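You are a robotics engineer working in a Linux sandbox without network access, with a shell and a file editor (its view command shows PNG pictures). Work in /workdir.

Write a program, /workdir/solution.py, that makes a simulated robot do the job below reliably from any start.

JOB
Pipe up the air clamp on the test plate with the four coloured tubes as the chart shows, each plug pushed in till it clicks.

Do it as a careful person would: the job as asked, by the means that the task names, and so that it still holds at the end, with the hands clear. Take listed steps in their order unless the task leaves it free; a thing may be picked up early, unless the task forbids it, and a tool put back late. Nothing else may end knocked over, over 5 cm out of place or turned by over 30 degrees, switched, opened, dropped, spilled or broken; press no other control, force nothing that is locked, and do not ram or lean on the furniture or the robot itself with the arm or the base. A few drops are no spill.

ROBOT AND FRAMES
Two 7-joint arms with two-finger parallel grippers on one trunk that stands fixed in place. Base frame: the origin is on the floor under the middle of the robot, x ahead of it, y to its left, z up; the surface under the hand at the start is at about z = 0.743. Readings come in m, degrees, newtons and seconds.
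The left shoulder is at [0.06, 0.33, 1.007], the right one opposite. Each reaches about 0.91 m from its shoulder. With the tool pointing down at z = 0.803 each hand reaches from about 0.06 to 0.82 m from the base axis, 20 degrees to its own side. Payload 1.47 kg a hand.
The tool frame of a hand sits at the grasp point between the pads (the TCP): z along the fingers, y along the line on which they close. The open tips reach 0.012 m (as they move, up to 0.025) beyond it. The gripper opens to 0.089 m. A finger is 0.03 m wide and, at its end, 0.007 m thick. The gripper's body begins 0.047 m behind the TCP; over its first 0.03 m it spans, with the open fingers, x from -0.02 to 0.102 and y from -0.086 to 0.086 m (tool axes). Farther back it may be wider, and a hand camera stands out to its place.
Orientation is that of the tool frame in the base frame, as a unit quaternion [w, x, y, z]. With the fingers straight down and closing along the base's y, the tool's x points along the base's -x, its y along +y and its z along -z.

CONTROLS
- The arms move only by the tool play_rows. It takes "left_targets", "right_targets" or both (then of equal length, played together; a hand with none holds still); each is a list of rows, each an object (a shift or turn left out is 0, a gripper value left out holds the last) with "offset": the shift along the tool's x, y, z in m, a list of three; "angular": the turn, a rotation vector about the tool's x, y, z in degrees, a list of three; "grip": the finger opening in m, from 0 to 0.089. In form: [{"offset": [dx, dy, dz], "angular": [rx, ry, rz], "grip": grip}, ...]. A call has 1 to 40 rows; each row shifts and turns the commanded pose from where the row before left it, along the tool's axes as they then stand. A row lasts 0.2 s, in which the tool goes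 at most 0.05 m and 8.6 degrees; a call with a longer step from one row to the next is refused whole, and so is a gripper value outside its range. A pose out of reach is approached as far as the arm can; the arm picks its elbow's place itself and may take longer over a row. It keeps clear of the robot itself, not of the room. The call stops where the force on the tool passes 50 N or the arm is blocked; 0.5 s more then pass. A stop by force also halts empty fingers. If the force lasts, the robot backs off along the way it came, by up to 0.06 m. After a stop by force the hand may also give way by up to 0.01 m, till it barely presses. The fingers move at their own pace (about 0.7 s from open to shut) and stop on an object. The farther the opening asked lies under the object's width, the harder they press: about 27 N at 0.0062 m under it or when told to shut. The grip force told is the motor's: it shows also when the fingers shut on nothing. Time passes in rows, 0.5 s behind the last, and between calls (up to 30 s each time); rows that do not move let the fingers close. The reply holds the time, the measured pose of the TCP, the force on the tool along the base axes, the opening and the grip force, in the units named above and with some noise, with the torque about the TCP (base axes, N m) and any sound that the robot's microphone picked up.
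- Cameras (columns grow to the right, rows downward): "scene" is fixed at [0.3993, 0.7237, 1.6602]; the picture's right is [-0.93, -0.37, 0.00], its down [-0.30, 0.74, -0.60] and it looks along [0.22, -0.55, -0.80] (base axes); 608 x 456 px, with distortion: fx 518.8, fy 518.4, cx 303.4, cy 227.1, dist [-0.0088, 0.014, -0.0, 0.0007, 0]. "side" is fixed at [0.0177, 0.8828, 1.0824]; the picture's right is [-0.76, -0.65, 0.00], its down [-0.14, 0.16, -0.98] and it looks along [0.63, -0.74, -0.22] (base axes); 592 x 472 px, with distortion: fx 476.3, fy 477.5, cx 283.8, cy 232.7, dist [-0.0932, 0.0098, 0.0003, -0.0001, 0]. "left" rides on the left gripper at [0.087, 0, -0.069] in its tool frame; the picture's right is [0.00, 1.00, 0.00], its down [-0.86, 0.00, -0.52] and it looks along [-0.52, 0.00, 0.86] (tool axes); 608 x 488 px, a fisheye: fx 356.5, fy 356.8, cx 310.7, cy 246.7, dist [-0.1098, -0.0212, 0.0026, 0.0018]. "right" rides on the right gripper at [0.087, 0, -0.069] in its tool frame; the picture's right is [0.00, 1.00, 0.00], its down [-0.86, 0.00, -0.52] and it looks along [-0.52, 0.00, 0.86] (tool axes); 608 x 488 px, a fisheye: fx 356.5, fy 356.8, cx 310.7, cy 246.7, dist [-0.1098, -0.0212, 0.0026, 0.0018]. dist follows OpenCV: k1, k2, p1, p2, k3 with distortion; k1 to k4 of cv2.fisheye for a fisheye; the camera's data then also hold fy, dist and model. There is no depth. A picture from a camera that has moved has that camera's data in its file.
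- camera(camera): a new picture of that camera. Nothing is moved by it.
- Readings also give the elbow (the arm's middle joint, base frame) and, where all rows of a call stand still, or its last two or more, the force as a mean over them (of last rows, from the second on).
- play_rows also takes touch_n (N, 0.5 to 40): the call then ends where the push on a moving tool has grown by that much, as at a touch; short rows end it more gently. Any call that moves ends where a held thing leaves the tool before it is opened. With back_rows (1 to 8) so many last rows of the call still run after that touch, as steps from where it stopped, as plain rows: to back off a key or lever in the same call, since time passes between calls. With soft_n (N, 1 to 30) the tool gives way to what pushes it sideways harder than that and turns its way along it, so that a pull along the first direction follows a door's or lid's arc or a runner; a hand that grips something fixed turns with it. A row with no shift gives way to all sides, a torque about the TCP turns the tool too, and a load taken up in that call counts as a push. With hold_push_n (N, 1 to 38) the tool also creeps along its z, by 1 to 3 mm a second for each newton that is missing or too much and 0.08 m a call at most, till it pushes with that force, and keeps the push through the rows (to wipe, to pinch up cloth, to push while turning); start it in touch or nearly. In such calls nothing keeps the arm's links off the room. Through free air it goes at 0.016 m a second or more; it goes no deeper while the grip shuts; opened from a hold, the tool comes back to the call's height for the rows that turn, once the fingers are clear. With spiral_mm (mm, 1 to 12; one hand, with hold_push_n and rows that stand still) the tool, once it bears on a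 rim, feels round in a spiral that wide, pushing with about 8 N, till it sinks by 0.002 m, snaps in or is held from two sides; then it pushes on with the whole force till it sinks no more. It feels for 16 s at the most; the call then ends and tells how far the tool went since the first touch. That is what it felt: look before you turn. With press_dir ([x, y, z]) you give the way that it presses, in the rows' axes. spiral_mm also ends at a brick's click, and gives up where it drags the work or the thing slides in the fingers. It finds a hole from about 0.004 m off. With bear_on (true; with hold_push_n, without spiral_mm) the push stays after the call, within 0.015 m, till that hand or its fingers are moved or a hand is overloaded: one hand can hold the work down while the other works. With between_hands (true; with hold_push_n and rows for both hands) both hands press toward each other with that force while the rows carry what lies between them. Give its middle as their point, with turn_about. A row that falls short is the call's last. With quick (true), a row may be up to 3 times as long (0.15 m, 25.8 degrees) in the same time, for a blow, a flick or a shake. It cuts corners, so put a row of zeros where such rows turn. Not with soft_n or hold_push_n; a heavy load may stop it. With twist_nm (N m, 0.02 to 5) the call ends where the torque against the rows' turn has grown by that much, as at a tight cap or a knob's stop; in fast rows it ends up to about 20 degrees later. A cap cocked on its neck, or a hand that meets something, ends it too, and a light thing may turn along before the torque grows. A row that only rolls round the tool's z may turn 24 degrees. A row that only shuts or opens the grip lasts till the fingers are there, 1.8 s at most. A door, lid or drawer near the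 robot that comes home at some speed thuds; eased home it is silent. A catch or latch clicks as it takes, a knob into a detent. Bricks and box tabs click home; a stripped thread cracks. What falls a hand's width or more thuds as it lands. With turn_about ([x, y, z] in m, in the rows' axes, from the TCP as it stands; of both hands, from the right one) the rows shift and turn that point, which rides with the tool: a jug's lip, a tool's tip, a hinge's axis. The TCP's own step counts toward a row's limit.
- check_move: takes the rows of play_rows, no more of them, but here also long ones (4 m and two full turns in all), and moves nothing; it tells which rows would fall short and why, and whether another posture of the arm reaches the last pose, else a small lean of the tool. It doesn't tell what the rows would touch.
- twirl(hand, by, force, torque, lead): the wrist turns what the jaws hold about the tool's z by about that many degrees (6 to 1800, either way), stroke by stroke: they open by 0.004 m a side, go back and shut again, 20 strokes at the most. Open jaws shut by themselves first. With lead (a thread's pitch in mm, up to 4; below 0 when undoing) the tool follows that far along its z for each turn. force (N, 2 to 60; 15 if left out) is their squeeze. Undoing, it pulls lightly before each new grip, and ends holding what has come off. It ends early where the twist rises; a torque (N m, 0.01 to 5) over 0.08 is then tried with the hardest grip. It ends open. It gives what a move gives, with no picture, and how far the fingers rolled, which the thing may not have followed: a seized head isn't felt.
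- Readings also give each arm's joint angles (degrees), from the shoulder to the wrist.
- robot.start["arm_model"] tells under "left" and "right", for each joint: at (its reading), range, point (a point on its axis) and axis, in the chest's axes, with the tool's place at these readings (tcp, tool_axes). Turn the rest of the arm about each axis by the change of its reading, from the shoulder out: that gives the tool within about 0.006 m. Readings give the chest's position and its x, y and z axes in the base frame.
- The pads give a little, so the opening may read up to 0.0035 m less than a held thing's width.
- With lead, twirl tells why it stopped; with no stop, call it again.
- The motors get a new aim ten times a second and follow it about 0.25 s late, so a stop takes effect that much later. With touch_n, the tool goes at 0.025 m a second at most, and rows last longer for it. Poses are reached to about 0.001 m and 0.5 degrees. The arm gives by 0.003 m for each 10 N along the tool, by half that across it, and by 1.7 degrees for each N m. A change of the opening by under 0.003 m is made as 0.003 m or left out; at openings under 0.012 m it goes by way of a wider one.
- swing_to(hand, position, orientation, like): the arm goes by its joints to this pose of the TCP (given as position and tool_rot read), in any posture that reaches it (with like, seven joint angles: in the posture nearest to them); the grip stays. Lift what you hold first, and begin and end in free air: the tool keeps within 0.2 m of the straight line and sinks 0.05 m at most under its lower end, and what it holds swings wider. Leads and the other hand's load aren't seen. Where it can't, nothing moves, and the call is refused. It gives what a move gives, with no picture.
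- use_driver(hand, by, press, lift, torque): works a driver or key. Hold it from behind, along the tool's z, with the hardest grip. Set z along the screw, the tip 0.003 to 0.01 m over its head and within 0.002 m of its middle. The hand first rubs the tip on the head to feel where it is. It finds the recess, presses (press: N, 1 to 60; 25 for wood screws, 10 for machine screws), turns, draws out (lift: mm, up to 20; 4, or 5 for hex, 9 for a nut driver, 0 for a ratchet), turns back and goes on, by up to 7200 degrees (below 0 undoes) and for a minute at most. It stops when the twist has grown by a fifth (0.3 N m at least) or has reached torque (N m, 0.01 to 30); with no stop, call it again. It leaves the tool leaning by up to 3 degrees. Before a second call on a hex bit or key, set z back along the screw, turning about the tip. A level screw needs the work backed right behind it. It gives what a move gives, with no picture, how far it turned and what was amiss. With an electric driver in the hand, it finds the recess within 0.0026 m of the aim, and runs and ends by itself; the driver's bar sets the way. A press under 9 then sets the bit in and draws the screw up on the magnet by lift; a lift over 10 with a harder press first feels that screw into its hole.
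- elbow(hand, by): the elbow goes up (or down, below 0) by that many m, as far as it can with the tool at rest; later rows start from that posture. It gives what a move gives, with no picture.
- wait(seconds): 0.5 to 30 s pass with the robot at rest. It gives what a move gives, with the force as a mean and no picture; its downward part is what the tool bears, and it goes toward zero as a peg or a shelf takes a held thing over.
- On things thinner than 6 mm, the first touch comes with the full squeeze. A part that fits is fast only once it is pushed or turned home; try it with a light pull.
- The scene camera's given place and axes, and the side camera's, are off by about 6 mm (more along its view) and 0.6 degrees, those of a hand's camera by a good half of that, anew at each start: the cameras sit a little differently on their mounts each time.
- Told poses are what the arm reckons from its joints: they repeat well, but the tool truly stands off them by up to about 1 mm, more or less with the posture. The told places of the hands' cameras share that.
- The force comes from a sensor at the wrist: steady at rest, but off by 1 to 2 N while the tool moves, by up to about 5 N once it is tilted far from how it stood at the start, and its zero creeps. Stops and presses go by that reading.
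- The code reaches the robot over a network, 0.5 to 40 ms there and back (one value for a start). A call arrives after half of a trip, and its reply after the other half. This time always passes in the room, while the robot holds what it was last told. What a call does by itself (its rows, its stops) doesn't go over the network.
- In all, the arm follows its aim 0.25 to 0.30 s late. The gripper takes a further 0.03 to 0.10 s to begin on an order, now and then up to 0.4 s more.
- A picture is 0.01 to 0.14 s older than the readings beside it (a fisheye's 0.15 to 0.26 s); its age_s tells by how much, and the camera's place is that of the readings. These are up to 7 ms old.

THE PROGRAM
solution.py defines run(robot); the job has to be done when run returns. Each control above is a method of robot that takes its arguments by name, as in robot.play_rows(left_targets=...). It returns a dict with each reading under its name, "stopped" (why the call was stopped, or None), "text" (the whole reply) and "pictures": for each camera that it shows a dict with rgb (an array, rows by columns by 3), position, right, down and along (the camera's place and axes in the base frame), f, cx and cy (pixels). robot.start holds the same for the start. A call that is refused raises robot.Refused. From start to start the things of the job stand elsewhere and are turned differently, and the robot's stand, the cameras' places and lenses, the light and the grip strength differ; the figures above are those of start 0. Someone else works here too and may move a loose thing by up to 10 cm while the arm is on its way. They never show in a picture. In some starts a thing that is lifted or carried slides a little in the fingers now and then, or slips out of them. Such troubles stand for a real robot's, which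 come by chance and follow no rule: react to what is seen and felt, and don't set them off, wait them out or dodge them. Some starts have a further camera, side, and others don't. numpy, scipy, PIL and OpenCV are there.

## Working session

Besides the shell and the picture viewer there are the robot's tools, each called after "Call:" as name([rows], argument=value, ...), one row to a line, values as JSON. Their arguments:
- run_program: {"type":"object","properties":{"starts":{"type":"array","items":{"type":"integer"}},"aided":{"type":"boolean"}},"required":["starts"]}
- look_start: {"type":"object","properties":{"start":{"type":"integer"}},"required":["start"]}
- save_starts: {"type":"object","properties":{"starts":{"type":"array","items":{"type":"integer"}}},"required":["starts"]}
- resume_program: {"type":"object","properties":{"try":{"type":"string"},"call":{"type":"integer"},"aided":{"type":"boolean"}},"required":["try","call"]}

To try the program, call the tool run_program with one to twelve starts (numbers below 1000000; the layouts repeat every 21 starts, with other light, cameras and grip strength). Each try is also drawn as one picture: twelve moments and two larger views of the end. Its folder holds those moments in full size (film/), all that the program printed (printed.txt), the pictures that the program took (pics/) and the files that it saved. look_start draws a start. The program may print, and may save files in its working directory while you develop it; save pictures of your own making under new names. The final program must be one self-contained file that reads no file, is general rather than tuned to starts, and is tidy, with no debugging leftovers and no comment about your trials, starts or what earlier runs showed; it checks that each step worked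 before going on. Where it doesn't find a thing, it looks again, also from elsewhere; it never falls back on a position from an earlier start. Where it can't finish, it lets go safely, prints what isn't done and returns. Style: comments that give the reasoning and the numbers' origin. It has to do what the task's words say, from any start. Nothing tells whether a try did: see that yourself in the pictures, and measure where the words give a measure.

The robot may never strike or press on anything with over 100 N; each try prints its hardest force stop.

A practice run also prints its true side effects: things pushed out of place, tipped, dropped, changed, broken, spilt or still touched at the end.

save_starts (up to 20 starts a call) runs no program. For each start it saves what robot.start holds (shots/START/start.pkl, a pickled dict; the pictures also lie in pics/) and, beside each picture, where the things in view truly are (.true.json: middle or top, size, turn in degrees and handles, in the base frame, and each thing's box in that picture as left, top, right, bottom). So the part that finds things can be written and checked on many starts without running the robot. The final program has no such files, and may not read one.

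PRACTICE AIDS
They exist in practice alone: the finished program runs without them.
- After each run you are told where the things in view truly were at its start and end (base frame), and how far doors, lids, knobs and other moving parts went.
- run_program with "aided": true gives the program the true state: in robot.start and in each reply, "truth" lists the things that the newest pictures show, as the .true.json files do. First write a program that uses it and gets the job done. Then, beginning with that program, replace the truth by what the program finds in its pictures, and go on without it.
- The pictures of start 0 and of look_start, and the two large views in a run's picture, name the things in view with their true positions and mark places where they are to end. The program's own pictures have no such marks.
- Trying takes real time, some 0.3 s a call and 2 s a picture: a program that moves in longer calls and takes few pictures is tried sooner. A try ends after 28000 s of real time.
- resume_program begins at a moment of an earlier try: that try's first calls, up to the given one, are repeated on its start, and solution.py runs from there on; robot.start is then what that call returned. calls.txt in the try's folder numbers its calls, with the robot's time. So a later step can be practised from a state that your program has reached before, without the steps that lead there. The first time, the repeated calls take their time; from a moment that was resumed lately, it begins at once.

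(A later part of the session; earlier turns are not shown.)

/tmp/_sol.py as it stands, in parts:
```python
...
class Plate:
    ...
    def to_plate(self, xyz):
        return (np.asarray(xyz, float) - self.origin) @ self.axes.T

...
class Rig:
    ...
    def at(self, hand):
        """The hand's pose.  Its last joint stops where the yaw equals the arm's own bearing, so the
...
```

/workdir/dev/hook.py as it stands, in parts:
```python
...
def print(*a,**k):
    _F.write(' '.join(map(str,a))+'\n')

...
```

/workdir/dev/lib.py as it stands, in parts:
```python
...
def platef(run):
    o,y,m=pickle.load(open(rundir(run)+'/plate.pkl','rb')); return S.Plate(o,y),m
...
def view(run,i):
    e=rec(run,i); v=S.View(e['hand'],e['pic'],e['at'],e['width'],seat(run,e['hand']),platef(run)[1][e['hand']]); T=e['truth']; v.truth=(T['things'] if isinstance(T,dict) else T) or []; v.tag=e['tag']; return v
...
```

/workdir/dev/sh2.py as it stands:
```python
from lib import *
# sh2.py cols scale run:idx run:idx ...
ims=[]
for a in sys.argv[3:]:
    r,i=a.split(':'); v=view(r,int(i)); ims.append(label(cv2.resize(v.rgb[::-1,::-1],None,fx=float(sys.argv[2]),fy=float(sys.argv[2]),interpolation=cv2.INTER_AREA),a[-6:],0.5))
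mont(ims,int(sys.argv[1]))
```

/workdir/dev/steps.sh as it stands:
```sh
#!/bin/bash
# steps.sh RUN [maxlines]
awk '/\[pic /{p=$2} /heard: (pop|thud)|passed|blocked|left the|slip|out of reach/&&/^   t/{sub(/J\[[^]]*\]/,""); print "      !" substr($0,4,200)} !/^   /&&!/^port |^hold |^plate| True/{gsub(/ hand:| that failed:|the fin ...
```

Call:
run_program(starts=[84,85,86,89,92,95,96,97,98,102,103,104], aided=true)

```text
start 84: the program ran to its end; ended at 765 s after 435 calls; force stops 0; side effects: cp red tube a on the floor; cp red tube b on the floor; picture: runs/020_start84/film.png
truly, at the start (base frame, m): yellow air tube middle [0.646, -0.219, 0.753]; yellow plug middle [0.553, -0.091, 0.752], turned 27.0 degrees; yellow plug middle [0.736, -0.349, 0.752], turned -138.0 degrees; blue air tube middle [0.692, 0.156, 0.75]; blue plug middle [0.685, 0.318, 0.752], turned -1.0 degrees; blue plug middle [0.677, -0.005, 0.752], turned 178.0 degrees; red air tube middle [0.621, -0.145, 0.75]; red plug middle [0.62, 0.087, 0.752], turned 0.0 degrees; red plug middle [0.597, -0.376, 0.752], turned 5.0 degrees; green air tube middle [0.654, 0.336, 0.75]; green plug middle [0.639, 0.493, 0.752], turned 2.0 degrees; green plug middle [0.645, 0.179, 0.752], turned -180.0 degrees
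truly, at the end (base frame, m): yellow air tube middle [0.62, 0.334, 0.781]; yellow plug middle [0.702, 0.275, 0.79], turned 94.0 degrees; yellow plug middle [0.702, 0.39, 0.79], turned 90.0 degrees; blue air tube middle [0.618, 0.164, 0.781]; blue plug middle [0.701, 0.225, 0.789], turned 97.0 degrees; blue plug middle [0.702, 0.1, 0.79], turned 80.0 degrees; red air tube middle [0.38, -0.123, 0.004]; red plug middle [0.431, -0.345, 0.007], turned 39.0 degrees; red plug middle [0.265, 0.074, 0.007], turned 154.0 degrees; green air tube middle [0.621, -0.059, 0.776]; green plug middle [0.702, 0.0, 0.79], turned 73.0 degrees; green plug middle [0.702, -0.111, 0.79], turned 93.0 degrees; piping chart middle [0.949, -0.025, 0.873], turned -92.0 degrees
stopped: no tube that is left can be seen and reached
not done: no plug is known to be home in A, NOSE

start 85: the program ran to its end; ended at 774 s after 449 calls; force stops 0; side effects: cp red tube b on the floor; picture: runs/020_start85/film.png
truly, at the start (base frame, m): yellow air tube middle [0.504, -0.222, 0.75]; yellow plug middle [0.499, -0.065, 0.752], turned -1.0 degrees; yellow plug middle [0.487, -0.379, 0.752], turned 177.0 degrees; blue air tube middle [0.582, 0.233, 0.753]; blue plug middle [0.51, 0.378, 0.752], turned 24.0 degrees; blue plug middle [0.626, 0.078, 0.752], turned -161.0 degrees; red air tube middle [0.615, -0.213, 0.75]; red plug middle [0.564, 0.014, 0.752], turned 12.0 degrees; red plug middle [0.643, -0.443, 0.752], turned -175.0 degrees; green air tube middle [0.568, 0.234, 0.75]; green plug middle [0.619, 0.384, 0.752], turned -27.0 degrees; green plug middle [0.521, 0.083, 0.752], turned 171.0 degrees
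truly, at the end (base frame, m): yellow air tube middle [0.574, 0.288, 0.773]; yellow plug middle [0.652, 0.34, 0.79], turned -95.0 degrees; yellow plug middle [0.652, 0.225, 0.789], turned -96.0 degrees; blue air tube middle [0.567, 0.11, 0.784]; blue plug middle [0.652, 0.175, 0.79], turned 103.0 degrees; blue plug middle [0.652, 0.05, 0.79], turned 84.0 degrees; red air tube middle [0.269, -0.195, 0.026]; red plug middle [0.176, -0.024, 0.053], turned -179.0 degrees; red plug middle [0.458, -0.211, 0.007], turned 119.0 degrees; green air tube middle [0.57, -0.105, 0.778]; green plug middle [0.651, -0.161, 0.79], turned 88.0 degrees; green plug middle [0.652, -0.05, 0.79], turned 90.0 degrees; piping chart middle [0.926, 0.09, 0.873], turned -92.0 degrees
stopped: no tube that is left can be seen and reached
not done: no plug is known to be home in A, NOSE

start 86: the program ran to its end; ended at 766 s after 465 calls; force stops 0; side effects: cp red tube a on the floor; picture: runs/020_start86/film.png
truly, at the start (base frame, m): yellow air tube middle [0.497, -0.234, 0.75]; yellow plug middle [0.486, -0.077, 0.752], turned 1.0 degrees; yellow plug middle [0.484, -0.391, 0.752], turned 179.0 degrees; blue air tube middle [0.555, 0.042, 0.75]; blue plug middle [0.547, 0.204, 0.752], turned 0.0 degrees; blue plug middle [0.542, -0.12, 0.752], turned 179.0 degrees; red air tube middle [0.627, -0.112, 0.75]; red plug middle [0.613, 0.12, 0.753], turned 7.0 degrees; red plug middle [0.618, -0.344, 0.753], turned 174.0 degrees; green air tube middle [0.58, 0.102, 0.75]; green plug middle [0.575, 0.26, 0.752], turned -3.0 degrees; green plug middle [0.573, -0.056, 0.752], turned -177.0 degrees
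truly, at the end (base frame, m): yellow air tube middle [0.574, 0.237, 0.774]; yellow plug middle [0.652, 0.29, 0.79], turned -94.0 degrees; yellow plug middle [0.652, 0.175, 0.79], turned -88.0 degrees; blue air tube middle [0.567, 0.061, 0.785]; blue plug middle [0.652, 0.125, 0.79], turned -88.0 degrees; blue plug middle [0.652, 0.0, 0.79], turned -91.0 degrees; red air tube middle [0.243, 0.073, 0.039]; red plug middle [0.423, 0.194, 0.007], turned -67.0 degrees; red plug middle [0.145, -0.122, 0.053], turned 167.0 degrees; green air tube middle [0.569, -0.156, 0.783]; green plug middle [0.652, -0.211, 0.79], turned -90.0 degrees; green plug middle [0.652, -0.1, 0.79], turned -90.0 degrees; piping chart middle [0.879, -0.1, 0.873], turned -89.0 degrees
stopped: no tube that is left can be seen and reached
not done: no plug is known to be home in A, NOSE

start 89: the program ran to its end; ended at 1752 s after 1155 calls; force stops 0; side effects: none; picture: runs/020_start89/film.png
truly, at the start (base frame, m): yellow air tube middle [0.59, -0.149, 0.75]; yellow plug middle [0.592, 0.008, 0.752], turned -4.0 degrees; yellow plug middle [0.565, -0.304, 0.752], turned 174.0 degrees; blue air tube middle [0.738, 0.321, 0.75]; blue plug middle [0.855, 0.434, 0.747], turned 134.0 degrees; blue plug middle [0.637, 0.194, 0.753], turned -50.0 degrees; red air tube middle [0.616, -0.123, 0.75]; red plug middle [0.611, 0.109, 0.752], turned 0.0 degrees; red plug middle [0.597, -0.354, 0.752], turned 173.0 degrees; green air tube middle [0.653, 0.373, 0.751]; green plug middle [0.7, 0.522, 0.753], turned 166.0 degrees; green plug middle [0.633, 0.217, 0.752], turned -11.0 degrees
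truly, at the end (base frame, m): yellow air tube middle [0.619, 0.33, 0.782]; yellow plug middle [0.702, 0.39, 0.79], turned -49.0 degrees; yellow plug middle [0.702, 0.275, 0.79], turned -83.0 degrees; blue air tube middle [0.731, 0.314, 0.75]; blue plug middle [0.844, 0.429, 0.747], turned 134.0 degrees; blue plug middle [0.641, 0.18, 0.753], turned -38.0 degrees; red air tube middle [0.609, -0.11, 0.774]; red plug middle [0.702, -0.268, 0.79], turned 86.0 degrees; red plug middle [0.702, 0.049, 0.79], turned 92.0 degrees; green air tube middle [0.624, -0.061, 0.775]; green plug middle [0.702, -0.111, 0.79], turned 88.0 degrees; green plug middle [0.702, 0.0, 0.79], turned 76.0 degrees; piping chart middle [0.953, 0.129, 0.873], turned -90.0 degrees
not done: no plug is known to be home in OUT, P

start 92: the program ran to its end; ended at 647 s after 410 calls; force stops 0; side effects: cp blue tube a on the floor; cp blue tube b on the floor; picture: runs/020_start92/film.png
truly, at the start (base frame, m): yellow air tube middle [0.557, -0.188, 0.753]; yellow plug middle [0.49, -0.044, 0.752], turned 18.0 degrees; yellow plug middle [0.616, -0.334, 0.752], turned -150.0 degrees; blue air tube middle [0.536, 0.297, 0.75]; blue plug middle [0.515, 0.458, 0.752], turned 4.0 degrees; blue plug middle [0.534, 0.135, 0.752], turned -178.0 degrees; red air tube middle [0.556, -0.159, 0.75]; red plug middle [0.577, 0.072, 0.752], turned -2.0 degrees; red plug middle [0.511, -0.386, 0.752], turned 172.0 degrees; green air tube middle [0.629, 0.288, 0.75]; green plug middle [0.624, 0.445, 0.752], turned -2.0 degrees; green plug middle [0.612, 0.132, 0.752], turned 177.0 degrees
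truly, at the end (base frame, m): yellow air tube middle [0.569, 0.331, 0.783]; yellow plug middle [0.652, 0.275, 0.79], turned 88.0 degrees; yellow plug middle [0.652, 0.39, 0.79], turned 88.0 degrees; blue air tube middle [0.293, 0.046, 0.005]; blue plug middle [0.172, 0.156, 0.007], turned -123.0 degrees; blue plug middle [0.412, -0.066, 0.007], turned 38.0 degrees; red air tube middle [0.559, -0.109, 0.783]; red plug middle [0.652, -0.269, 0.79], turned -91.0 degrees; red plug middle [0.652, 0.05, 0.79], turned -88.0 degrees; green air tube middle [0.568, -0.056, 0.791]; green plug middle [0.652, 0.0, 0.79], turned -90.0 degrees; green plug middle [0.652, -0.111, 0.789], turned -86.0 degrees; piping chart middle [0.92, -0.04, 0.873], turned -87.0 degrees
stopped: no tube that is left can be seen and reached
not done: no plug is known to be home in OUT, P

start 95: the program ran to its end; ended at 770 s after 465 calls; force stops 0; side effects: cp red tube a on the floor; cp red tube b on the floor; picture: runs/020_start95/film.png
truly, at the start (base frame, m): yellow air tube middle [0.473, -0.287, 0.75]; yellow plug middle [0.457, -0.131, 0.752], turned 3.0 degrees; yellow plug middle [0.467, -0.444, 0.752], turned -179.0 degrees; blue air tube middle [0.567, 0.214, 0.75]; blue plug middle [0.557, 0.376, 0.752], turned 0.0 degrees; blue plug middle [0.553, 0.053, 0.752], turned 178.0 degrees; red air tube middle [0.513, -0.238, 0.75]; red plug middle [0.496, -0.006, 0.752], turned 3.0 degrees; red plug middle [0.505, -0.469, 0.752], turned 176.0 degrees; green air tube middle [0.491, 0.131, 0.75]; green plug middle [0.502, 0.288, 0.752], turned -8.0 degrees; green plug middle [0.457, -0.022, 0.752], turned 171.0 degrees
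truly, at the end (base frame, m): yellow air tube middle [0.521, 0.236, 0.78]; yellow plug middle [0.602, 0.175, 0.79], turned 94.0 degrees; yellow plug middle [0.602, 0.29, 0.79], turned 91.0 degrees; blue air tube middle [0.523, 0.056, 0.773]; blue plug middle [0.602, 0.125, 0.79], turned -67.0 degrees; blue plug middle [0.601, 0.0, 0.79], turned 85.0 degrees; red air tube middle [0.202, -0.21, 0.004]; red plug middle [0.35, -0.032, 0.008], turned -70.0 degrees; red plug middle [0.028, -0.364, 0.007], turned 146.0 degrees; green air tube middle [0.519, -0.154, 0.788]; green plug middle [0.602, -0.211, 0.79], turned 89.0 degrees; green plug middle [0.601, -0.1, 0.79], turned 99.0 degrees; piping chart middle [0.869, -0.082, 0.873], turned -88.0 degrees
stopped: no tube that is left can be seen and reached
not done: no plug is known to be home in A, NOSE

start 96: the program ran to its end; ended at 893 s after 516 calls; force stops 0; side effects: cp red tube a on the floor; picture: runs/020_start96/film.png
truly, at the start (base frame, m): yellow air tube middle [0.534, -0.298, 0.75]; yellow plug middle [0.523, -0.142, 0.752], turned 1.0 degrees; yellow plug middle [0.522, -0.455, 0.752], turned 179.0 degrees; blue air tube middle [0.623, 0.06, 0.75]; blue plug middle [0.627, 0.222, 0.752], turned -5.0 degrees; blue plug middle [0.596, -0.1, 0.752], turned 173.0 degrees; red air tube middle [0.578, -0.154, 0.75]; red plug middle [0.587, 0.079, 0.752], turned -7.0 degrees; red plug middle [0.581, -0.386, 0.752], turned -171.0 degrees; green air tube middle [0.543, 0.102, 0.75]; green plug middle [0.572, 0.257, 0.752], turned -14.0 degrees; green plug middle [0.493, -0.047, 0.752], turned 165.0 degrees
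truly, at the end (base frame, m): yellow air tube middle [0.573, 0.238, 0.775]; yellow plug middle [0.652, 0.175, 0.79], turned 98.0 degrees; yellow plug middle [0.652, 0.29, 0.79], turned 87.0 degrees; blue air tube middle [0.567, 0.062, 0.78]; blue plug middle [0.652, 0.0, 0.789], turned 78.0 degrees; blue plug middle [0.652, 0.125, 0.79], turned -95.0 degrees; red air tube middle [0.297, -0.207, 0.02]; red plug middle [0.366, -0.427, 0.007], turned 18.0 degrees; red plug middle [0.203, 0.001, 0.053], turned -159.0 degrees; green air tube middle [0.569, -0.156, 0.783]; green plug middle [0.652, -0.1, 0.79], turned -79.0 degrees; green plug middle [0.652, -0.211, 0.79], turned -89.0 degrees; piping chart middle [0.9, -0.042, 0.873], turned -89.0 degrees
stopped: no tube that is left can be seen and reached
not done: no plug is known to be home in A, NOSE

start 97: the program ran to its end; ended at 1011 s after 658 calls; force stops 0; side effects: cp red tube a on the floor; cp red tube b on the floor; picture: runs/020_start97/film.png
truly, at the start (base frame, m): yellow air tube middle [0.557, -0.22, 0.75]; yellow plug middle [0.497, -0.075, 0.752], turned 19.0 degrees; yellow plug middle [0.595, -0.373, 0.752], turned -163.0 degrees; blue air tube middle [0.526, 0.164, 0.75]; blue plug middle [0.519, 0.326, 0.752], turned -1.0 degrees; blue plug middle [0.51, 0.003, 0.752], turned 177.0 degrees; red air tube middle [0.627, -0.227, 0.75]; red plug middle [0.588, 0.002, 0.752], turned 9.0 degrees; red plug middle [0.643, -0.458, 0.752], turned -178.0 degrees; green air tube middle [0.611, 0.227, 0.75]; green plug middle [0.574, 0.379, 0.752], turned 10.0 degrees; green plug middle [0.626, 0.07, 0.752], turned -171.0 degrees
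truly, at the end (base frame, m): yellow air tube middle [0.569, 0.232, 0.783]; yellow plug middle [0.652, 0.29, 0.79], turned 107.0 degrees; yellow plug middle [0.652, 0.175, 0.79], turned 87.0 degrees; blue air tube middle [0.568, 0.063, 0.781]; blue plug middle [0.652, 0.125, 0.79], turned 93.0 degrees; blue plug middle [0.652, 0.0, 0.79], turned 90.0 degrees; red air tube middle [0.255, -0.256, 0.004]; red plug middle [0.077, -0.314, 0.007], turned -55.0 degrees; green air tube middle [0.569, -0.155, 0.786]; green plug middle [0.652, -0.211, 0.79], turned 89.0 degrees; green plug middle [0.652, -0.1, 0.79], turned 86.0 degrees; piping chart middle [0.911, -0.063, 0.873], turned -92.0 degrees
stopped: no tube that is left can be seen and reached
not done: no plug is known to be home in A, NOSE

start 98: the program ran to its end; ended at 994 s after 565 calls; force stops 0; side effects: cp red tube a on the floor; cp red tube b on the floor; picture: runs/020_start98/film.png
truly, at the start (base frame, m): yellow air tube middle [0.631, -0.166, 0.753]; yellow plug middle [0.656, -0.01, 0.752], turned -15.0 degrees; yellow plug middle [0.588, -0.318, 0.753], turned 169.0 degrees; blue air tube middle [0.577, 0.219, 0.75]; blue plug middle [0.577, 0.381, 0.752], turned -3.0 degrees; blue plug middle [0.554, 0.058, 0.752], turned 175.0 degrees; red air tube middle [0.651, -0.179, 0.75]; red plug middle [0.59, 0.044, 0.752], turned 20.0 degrees; red plug middle [0.674, -0.409, 0.752], turned 86.0 degrees; green air tube middle [0.676, 0.29, 0.75]; green plug middle [0.709, 0.443, 0.752], turned -15.0 degrees; green plug middle [0.622, 0.142, 0.752], turned 163.0 degrees
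truly, at the end (base frame, m): yellow air tube middle [0.621, 0.277, 0.79]; yellow plug middle [0.701, 0.225, 0.79], turned -47.0 degrees; yellow plug middle [0.702, 0.34, 0.79], turned -55.0 degrees; blue air tube middle [0.618, 0.111, 0.779]; blue plug middle [0.702, 0.05, 0.79], turned 88.0 degrees; blue plug middle [0.702, 0.175, 0.79], turned 94.0 degrees; red air tube middle [0.399, 0.054, 0.004]; red plug middle [0.229, -0.014, 0.007], turned -45.0 degrees; red plug middle [0.534, -0.075, 0.007], turned 30.0 degrees; green air tube middle [0.62, -0.107, 0.778]; green plug middle [0.702, -0.161, 0.79], turned 90.0 degrees; green plug middle [0.702, -0.05, 0.79], turned 88.0 degrees
stopped: no tube that is left can be seen and reached
not done: no plug is known to be home in A, NOSE

start 102: the program ran to its end; ended at 638 s after 380 calls; force stops 0; side effects: cp red tube a on the floor; cp red tube b on the floor; picture: runs/020_start102/film.png
truly, at the start (base frame, m): yellow air tube middle [0.611, -0.133, 0.75]; yellow plug middle [0.647, 0.019, 0.752], turned -16.0 degrees; yellow plug middle [0.553, -0.28, 0.752], turned 162.0 degrees; blue air tube middle [0.581, 0.234, 0.75]; blue plug middle [0.563, 0.395, 0.752], turned 3.0 degrees; blue plug middle [0.576, 0.071, 0.752], turned -179.0 degrees; red air tube middle [0.681, -0.107, 0.75]; red plug middle [0.682, 0.125, 0.752], turned -1.0 degrees; red plug middle [0.656, -0.338, 0.752], turned 172.0 degrees; green air tube middle [0.633, 0.29, 0.75]; green plug middle [0.608, 0.446, 0.752], turned 6.0 degrees; green plug middle [0.635, 0.133, 0.752], turned -176.0 degrees
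truly, at the end (base frame, m): yellow air tube middle [0.619, 0.331, 0.783]; yellow plug middle [0.702, 0.275, 0.79], turned -83.0 degrees; yellow plug middle [0.701, 0.39, 0.79], turned -98.0 degrees; blue air tube middle [0.62, 0.163, 0.775]; blue plug middle [0.702, 0.225, 0.79], turned 90.0 degrees; blue plug middle [0.702, 0.1, 0.79], turned 102.0 degrees; red air tube middle [0.29, -0.295, 0.004]; red plug middle [0.399, -0.174, 0.007], turned -10.0 degrees; red plug middle [0.148, -0.198, 0.007], turned -149.0 degrees; green air tube middle [0.623, -0.059, 0.774]; green plug middle [0.702, -0.111, 0.79], turned 93.0 degrees; green plug middle [0.702, 0.0, 0.79], turned 86.0 degrees; piping chart middle [0.933, -0.077, 0.873], turned -88.0 degrees
pressing M again
stopped: no tube that is left can be seen and reached
not done: no plug is known to be home in A, NOSE

start 103: the program ran to its end; ended at 526 s after 336 calls; force stops 0; side effects: cp red tube a on the floor; cp red tube b on the floor; cp green tube a on the floor; cp green tube b on the floor; picture: runs/020_start103/film.png
truly, at the start (base frame, m): yellow air tube middle [0.578, -0.193, 0.75]; yellow plug middle [0.583, -0.036, 0.752], turned -5.0 degrees; yellow plug middle [0.549, -0.348, 0.752], turned 173.0 degrees; blue air tube middle [0.549, 0.148, 0.75]; blue plug middle [0.529, 0.309, 0.752], turned 4.0 degrees; blue plug middle [0.545, -0.014, 0.752], turned -178.0 degrees; red air tube middle [0.617, -0.259, 0.75]; red plug middle [0.648, -0.029, 0.752], turned -9.0 degrees; red plug middle [0.564, -0.485, 0.752], turned 165.0 degrees; green air tube middle [0.616, 0.177, 0.75]; green plug middle [0.618, 0.334, 0.752], turned -4.0 degrees; green plug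 middle [0.592, 0.022, 0.752], turned 174.0 degrees
truly, at the end (base frame, m): yellow air tube middle [0.623, 0.189, 0.775]; yellow plug middle [0.702, 0.125, 0.79], turned 92.0 degrees; yellow plug middle [0.702, 0.24, 0.79], turned 82.0 degrees; blue air tube middle [0.617, 0.011, 0.783]; blue plug middle [0.702, 0.075, 0.79], turned -71.0 degrees; blue plug middle [0.702, -0.05, 0.79], turned -88.0 degrees; red air tube middle [0.429, -0.226, 0.004]; red plug middle [0.317, -0.178, 0.01], turned 156.0 degrees; red plug middle [0.318, -0.349, 0.007], turned -56.0 degrees; green air tube middle [0.243, -0.236, 0.004]; green plug middle [0.356, -0.126, 0.009], turned -116.0 degrees; green plug middle [0.139, -0.355, 0.008], turned -141.0 degrees
stopped: no tube that is left can be seen and reached
not done: no plug is known to be home in A, B, NOSE, REAR

start 104: the program ran to its end; ended at 714 s after 417 calls; force stops 0; side effects: cp red tube a on the floor; picture: runs/020_start104/film.png
truly, at the start (base frame, m): yellow air tube middle [0.639, -0.332, 0.752]; yellow plug middle [0.569, -0.193, 0.753], turned -117.0 degrees; yellow plug middle [0.672, -0.485, 0.752], turned 13.0 degrees; blue air tube middle [0.636, 0.019, 0.753]; blue plug middle [0.554, 0.157, 0.752], turned 29.0 degrees; blue plug middle [0.687, -0.135, 0.752], turned -159.0 degrees; red air tube middle [0.607, -0.313, 0.75]; red plug middle [0.571, -0.083, 0.752], turned 9.0 degrees; red plug middle [0.619, -0.545, 0.752], turned 176.0 degrees; green air tube middle [0.629, 0.116, 0.75]; green plug middle [0.605, 0.269, 0.752], turned 11.0 degrees; green plug middle [0.605, -0.036, 0.752], turned 167.0 degrees
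truly, at the end (base frame, m): yellow air tube middle [0.621, 0.136, 0.779]; yellow plug middle [0.702, 0.075, 0.79], turned 93.0 degrees; yellow plug middle [0.702, 0.19, 0.79], turned 88.0 degrees; blue air tube middle [0.617, -0.035, 0.78]; blue plug middle [0.701, 0.025, 0.79], turned 92.0 degrees; blue plug middle [0.701, -0.1, 0.79], turned 87.0 degrees; red air tube middle [0.202, -0.25, 0.018]; red plug middle [0.367, -0.137, 0.007], turned 140.0 degrees; red plug middle [0.016, -0.197, 0.053], turned -105.0 degrees; green air tube middle [0.623, -0.261, 0.775]; green plug middle [0.702, -0.311, 0.79], turned 91.0 degrees; green plug middle [0.702, -0.2, 0.79], turned 87.0 degrees
stopped: no tube that is left can be seen and reached
not done: no plug is known to be home in A, NOSE
```

```bash
cd /workdir/dev; cat > drops.py <<'E'
from lib import *
import re
for r in sorted(glob.glob(f'/workdir/runs/{sys.argv[1]}_start*')):
    n=os.path.basename(r); pl,_=platef(n); p=0; out=[]
    for l in open(r+'/dbg.txt'):
        m=re.search(r'\[pic (\d+)',l)
        if m: p=int(m[1])
        if l.startswith('DROP'):
            _,c,kind,f=l.split()[:4]; at=np.array([float(x) for x in re.search(r'\[(.*)\]',l)[1].split()])
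            T=[t for k in (1,2) for t in view(n,p+k).truth if t['name']==c+' plug']
            P=sorted({tuple(pl.to_plate(t['centre']).round(2)[[0,2]]) for t in T})
            if kind!='second' or len(sys.argv)>2: print(n[9:],p,c,kind,f,'hand u,w',pl.to_plate(at[:3]).round(2)[[0,2]],'yaw',round(at[3]),'->',[tuple(map(float,x)) for x in P])
E
python3 drops.py 020; ./steps.sh 020_start89 200 | tail -42 | head -30
```

```text
102 19 yellow first 0.17 hand u,w [-0.19  0.19] yaw 260 -> [(-0.25, -0.04), (-0.24, -0.04), (-0.09, -0.04)]
102 33 red first 1.0 hand u,w [-0.06  0.02] yaw 360 -> [(-0.28, -0.04), (-0.05, -0.04)]
102 37 green first 0.43 hand u,w [-0.1   0.27] yaw 51 -> [(-0.17, -0.04), (0.05, -0.04)]
102 51 red first 0.93 hand u,w [-0.07  0.1 ] yaw 339 -> [(-0.33, -0.33), (-0.15, -0.04)]
102 58 blue first 0.25 hand u,w [-0.1   0.28] yaw 51 -> [(-0.15, -0.04), (0.0, -0.0)]
103 13 green first 0.75 hand u,w [-0.17  0.25] yaw 367 -> [(-0.38, -0.25), (-0.22, -0.01)]
103 17 red first 1.0 hand u,w [-0.06  0.02] yaw 360 -> [(-0.36, -0.25), (-0.09, -0.04)]
103 21 blue first 0.37 hand u,w [-0.12  0.27] yaw 71 -> [(-0.18, -0.04), (-0.09, -0.04)]
103 51 yellow first 0.48 hand u,w [-0.09  0.27] yaw 43 -> [(-0.24, -0.04), (-0.0, -0.04)]
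103 55 yellow shift 0.62 hand u,w [-0.26  0.17] yaw 96 -> [(-0.26, -0.04), (-0.25, -0.04)]
104 13 blue first 0.34 hand u,w [-0.15  0.28] yaw 101 -> [(-0.35, -0.07), (-0.14, -0.04)]
104 40 green shift 0.26 hand u,w [-0.11  0.17] yaw 249 -> [(-0.17, -0.04), (-0.04, -0.02)]
104 44 green first 0.53 hand u,w [-0.09  0.27] yaw 321 -> [(-0.22, -0.04), (0.01, -0.04)]
104 48 yellow first 0.82 hand u,w [-0.13  0.21] yaw -15 -> [(-0.34, -0.06), (-0.04, -0.04)]
104 66 red first 1.0 hand u,w [-0.06  0.02] yaw 360 -> [(-0.37, -0.28), (-0.12, -0.04)]
104 80 red first 0.79 hand u,w [-0.1   0.25] yaw 350 -> [(-0.69, -0.74), (-0.34, -0.78)]
84 15 yellow first 0.62 hand u,w [-0.17  0.27] yaw 12 -> [(-0.35, -0.07), (-0.05, -0.04)]
84 19 red first 1.0 hand u,w [-0.06  0.02] yaw 360 -> [(-0.4, -0.32), (-0.16, -0.04)]
84 23 blue first 0.81 hand u,w [-0.1   0.27] yaw 5 -> [(-0.22, -0.04), (0.1, -0.04)]
84 45 green first 0.8 hand u,w [-0.12  0.19] yaw 25 -> [(-0.36, -0.07), (-0.09, -0.04)]
84 73 red first 0.95 hand u,w [-0.07  0.08] yaw 344 -> [(-0.33, -0.05), (-0.04, -0.04)]
84 81 red shift 0.65 hand u,w [-0.3   0.27] yaw 96 -> [(-0.44, -0.78), (-0.28, -0.78)]
85 25 yellow first 0.68 hand u,w [-0.17  0.27] yaw 5 -> [(-0.29, -0.04), (-0.02, -0.04)]
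85 43 green first 0.89 hand u,w [-0.08  0.12] yaw 341 -> [(-0.34, -0.06), (-0.05, -0.04)]
85 65 blue first 0.54 hand u,w [-0.11  0.28] yaw 66 -> [(-0.18, -0.04), (-0.04, -0.04)]
85 83 red first 1.0 hand u,w [-0.06  0.02] yaw 360 -> [(-0.38, -0.28), (-0.12, -0.04)]
86 13 yellow first 0.47 hand u,w [-0.08  0.27] yaw 33 -> [(-0.2, -0.04), (0.0, -0.04)]
86 29 blue first 0.71 hand u,w [-0.16  0.25] yaw 29 -> [(-0.36, -0.07), (-0.11, -0.04)]
86 66 green first 0.27 hand u,w [-0.1   0.27] yaw 55 -> [(-0.23, -0.04), (-0.07, -0.04)]
86 70 green shift 0.54 hand u,w [-0.17  0.18] yaw 258 -> [(-0.2, -0.04), (-0.11, -0.04)]
86 87 red first 1.0 hand u,w [-0.06  0.02] yaw 0 -> [(-0.38, -0.29), (-0.1, -0.04)]
89 13 green first 0.57 hand u,w [-0.14  0.27] yaw 35 -> [(-0.3, -0.04), (-0.02, -0.04)]
89 31 red first 1.0 hand u,w [-0.06  0.02] yaw 360 -> [(-0.29, -0.04), (-0.06, -0.04)]
89 35 red first 1.0 hand u,w [-0.06  0.04] yaw 355 -> [(-0.22, -0.04), (-0.06, -0.04)]
89 39 red shift 0.17 hand u,w [-0.18  0.15] yaw 113 -> [(-0.26, -0.04), (-0.08, -0.04)]
89 84 yellow first 0.34 hand u,w [-0.13  0.27] yaw 283 -> [(-0.16, -0.04), (-0.13, -0.04)]
92 13 blue first 0.84 hand u,w [-0.12  0.2 ] yaw -13 -> [(-0.36, -0.08), (-0.05, -0.02)]
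92 17 yellow first 0.68 hand u,w [-0.17  0.27] yaw 13 -> [(-0.34, -0.05), (-0.05, -0.03)]
92 21 red first 1.0 hand u,w [-0.06  0.02] yaw 360 -> [(-0.41, -0.32), (-0.16, -0.04)]
92 29 red shift 0.97 hand u,w [-0.11  0.01] yaw 272 -> [(-0.24, -0.04), (-0.11, -0.04)]
92 33 red first 0.88 hand u,w [-0.08  0.19] yaw 371 -> [(-0.38, -0.33), (-0.15, -0.04)]
92 60 green first 0.76 hand u,w [-0.14  0.22] yaw 334 -> [(-0.31, -0.04), (-0.02, -0.04)]
95 13 blue first 0.47 hand u,w [-0.1   0.28] yaw 54 -> [(-0.16, -0.04), (-0.08, -0.04)]
95 27 red first 1.0 hand u,w [-0.06  0.02] yaw 0 -> [(-0.37, -0.28), (-0.09, -0.04)]
95 31 green first 0.96 hand u,w [-0.07  0.07] yaw 367 -> [(-0.36, -0.06), (-0.05, -0.04)]
95 69 yellow shift 0.36 hand u,w [-0.19  0.17] yaw 261 -> [(-0.3, -0.04), (-0.17, -0.04)]
95 82 yellow first 0.69 hand u,w [-0.16  0.27] yaw -3 -> [(-0.33, -0.05), (-0.02, -0.04)]
96 15 blue first 0.81 hand u,w [-0.1   0.17] yaw 26 -> [(-0.33, -0.05), (-0.06, -0.04)]
96 19 red first 1.0 hand u,w [-0.06  0.02] yaw 0 -> [(-0.37, -0.28), (-0.09, -0.04)]
96 23 green first 0.61 hand u,w [-0.07  0.27] yaw 357 -> [(-0.23, -0.04), (0.03, 0.04)]
96 27 green shift 0.41 hand u,w [-0.14  0.18] yaw 290 -> [(-0.19, -0.04), (-0.07, -0.04)]
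96 53 red shift 0.8 hand u,w [-0.26  0.18] yaw 87 -> [(-0.46, -0.74), (-0.28, -0.78)]
96 87 yellow first 0.88 hand u,w [-0.15  0.23] yaw -5 -> [(-0.33, -0.05), (-0.02, -0.04)]
96 91 yellow shift 0.86 hand u,w [-0.24  0.09] yaw 79 -> [(-0.26, -0.04), (-0.23, -0.04)]
97 13 yellow first 0.67 hand u,w [-0.14  0.27] yaw 3 -> [(-0.33, -0.05), (-0.02, -0.03)]
97 19 red first 1.0 hand u,w [-0.06  0.02] yaw 0 -> [(-0.58, -0.78), (-0.29, -0.78)]
97 68 green first 0.6 hand u,w [-0.17  0.26] yaw 19 -> [(-0.29, -0.04), (-0.02, -0.04)]
97 72 green shift 0.63 hand u,w [-0.13  0.18] yaw 90 -> [(-0.16, -0.04), (-0.13, -0.04)]
97 105 blue first 0.18 hand u,w [-0.12  0.27] yaw 73 -> [(-0.15, -0.04), (-0.13, -0.04)]
98 21 green first 0.83 hand u,w [-0.13  0.21] yaw 377 -> [(-0.35, -0.07), (-0.07, -0.03)]
98 25 green shift 0.42 hand u,w [-0.22  0.17] yaw 50 -> [(-0.34, -0.06), (-0.09, -0.04)]
98 47 blue first 0.99 hand u,w [-0.07  0.05] yaw -4 -> [(-0.36, -0.06), (-0.05, -0.04)]
98 77 yellow first 0.78 hand u,w [-0.08  0.27] yaw 24 -> [(-0.23, -0.04), (0.06, -0.04)]
98 81 yellow shift 0.6 hand u,w [-0.27  0.18] yaw 91 -> [(-0.26, -0.04)]
214  the blue tube is not in the fingers
216 left blue tube [0.652 0.197 0.749] to 
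218  the blue tube is not in the fingers
220 left blue tube [0.652 0.197 0.749] to 
222  the blue tube is not in the fingers
224 left blue tube [0.658 0.206 0.749] to 
226  the blue tube is not in the fingers
228 left blue tube [0.659 0.205 0.749] to 
230  the blue tube is not in the fingers
232 left blue tube [0.659 0.205 0.749] to 
234  the blue tube is not in the fingers
236 left blue tube [0.659 0.203 0.749] to 
238  the blue tube is not in the fingers
240 left blue tube [0.659 0.205 0.749] to 
242  the blue tube is not in the fingers
244 left blue tube [0.652 0.193 0.749] to 
246  the blue tube is not in the fingers
248 left blue tube [0.661 0.205 0.749] to 
250  the blue tube is not in the fingers
252 left blue tube [0.661 0.205 0.749] to 
254  the blue tube is not in the fingers
256 left blue tube [0.661 0.205 0.749] to 
258  the blue tube is not in the fingers
260 left blue tube [0.653 0.191 0.749] to 
262  the blue tube is not in the fingers
264 left blue tube [0.653 0.193 0.749] to 
266  the blue tube is not in the fingers
268 left blue tube [0.658 0.197 0.749] to 
270  the blue tube is not in the fingers
272 left blue tube [0.653 0.193 0.749] to 
```

```bash
cd /workdir/dev; ./steps.sh 020_start89 200 | head -75 | sed 's/\[[^]]*\]//' | tr '\n' ';' | cut -c1-2600; echo; f(){ awk -v a="$2" -v b="$3" '/\[pic /{p=$2} p>=a&&p<=b' ../runs/020_start$1/dbg.txt | sed 's/J\[[^]]*\]//g; s/; the commanded.*//' | cut -c1-160; }; f 89 218 218 | head -12; python3 sh2.py 4 0.62 89:10 89:215 89:217 89:218;  python3 w1.py 020_start89 "[10,11]" | grep -v tails | cut -c1-200 | grep -A3 "^blue"; python3 sh2.py 4 0.62 89:10 89:215 89:217 89:218
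```

```text
11 left green plug  to B;      !t42.5 play l  w0.0220 F[0.0, 0.0, 0.0]   ['heard: thud'];13 DROP green first 0.57 ;13  dropped;15 right green plug  to B;20 right green plug  to REAR;25 left blue tube  to ;27  the blue tube is not in the fingers;29 right red plug  to NOSE;31 DROP red first 1.0 ;31  dropped;33 right red plug  to NOSE;      !t251.0 play r  w0.0220 F[0.0, 0.2, 0.0]   ['heard: thud'];35 DROP red first 1.0 ;35  dropped;37 left red tube  to ;39 DROP red shift 0.17 ;39  dropped;41 right red plug  to NOSE;46 left red plug  to A;48 DROP red second 0.76 ;48  dropped;50 left red plug  to A;52  the red plug is not in the fingers;54 right red tube  to ;58 left red plug  to A;63 left blue tube  to ;65  the blue tube is not in the fingers;67 right yellow tube  to ;68  the yellow tube  is gone, or there is no room beside it;70 left blue tube  to ;72  the blue tube is not in the fingers;74 right yellow tube  to ;78 left yellow tube  to ;82 left yellow plug  to M;      !t626.9 play l  w0.0220 F[0.0, 0.5, 0.0]   ['heard: thud'];84 DROP yellow first 0.34 ;84  dropped;86 left yellow plug  to M;91 left yellow tube  to ;95 left yellow plug  to G;100 left blue tube  to ;102  the blue tube is not in the fingers;104 left blue tube  to ;106  the blue tube is not in the fingers;108 left blue tube  to ;110  the blue tube is not in the fingers;112 left blue tube  to ;114  the blue tube is not in the fingers;116 left blue tube  to ;118  the blue tube is not in the fingers;120 left blue tube  to ;122  the blue tube is not in the fingers;124 left blue tube  to ;126  the blue tube is not in the fingers;128 left blue tube  to ;130  the blue tube is not in the fingers;132 left blue tube  to ;134  the blue tube is not in the fingers;136 left blue tube  to ;138  the blue tube is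 not in the fingers;140 left blue tube  to ;142  the blue tube is not in the fingers;144 left blue tube  to ;146  the blue tube is not in the fingers;148 left blue tube  to ;150  the blue tube is not in the fingers;152 left blue tube  to ;154  the blue tube is not in the fingers;156 left blue tube  to ;158  the blue tube is not in the fingers;160 left blue tube  to ;162  the blue tube is not in the fingers;164 left blue tube  to ;166  the blue tube is not in the fingers;

   [pic 218 left  t=1360.0]
hold blue tube at [0.648 0.194 0.749] 53 0 0.65
   t1361.3 play l [0.6481, 0.1941, 0.7914, 52.5, 0.1, -0.2] w0.0256 F[0.3, 0.1, -0.3]   
   t1362.0 play l [0.647, 0.1941, 0.783, 52.5, -0.1, -0.1] w0.0256 F[0.4, 0.3, -0.1]   
   t1362.7 play l [0.648, 0.1936, 0.783, 53.0, -0.1, -0.2] w0.0256 F[0.1, 0.7, -0.3]   
   t1363.4 play l [0.6474, 0.1939, 0.7835, 52.5, -0.2, 0.4] w0.0256 F[0.3, 0.4, -0.3]   
   t1366.1 play l [0.6474, 0.1936, 0.7714, 52.5, -0.1, -0.1] w0.0256 F[0.4, 0.7, 0.2]  stopped in row 11 (left hand): the force on the tool changed by as much a
   t1367.0 play l [0.6474, 0.1937, 0.7715, 52.5, -0.1, -0.1] w0.0127 F[0.3, 0.7, 0.4]   
  that failed: the blue tube is not in the fingers
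   t1367.9 play l [0.6474, 0.1936, 0.7715, 52.5, -0.1, -0.1] w0.0256 F[0.3, 0.5, -0.1]   
   t1369.2 play l [0.6385, 0.1936, 0.831, 52.5, -0.1, -0.1] w0.0256 F[0.4, 0.5, -0.4]   
   t1372.5 play l [0.6101, 0.2485, 1.0408, 3.8, -8.0, 0.2] w0.0256 F[0.3, 0.5, 0.0]  r [0.6101, -0.1512, 1.0397, 359.9, -7.9, -0.1] w0.0264 F[1.3, 0.8, 0.1]   
blue 10 True
   blue plug at [0.638 0.194 0.753] [-0.0721  0.145  -0.0375] 226 0.88 fits False inway True []
  shift [(np.float64(1.0), 'l'), (np.float64(1.0), 'l'), (np.float64(1.0), 'l')]
red 24 False
```

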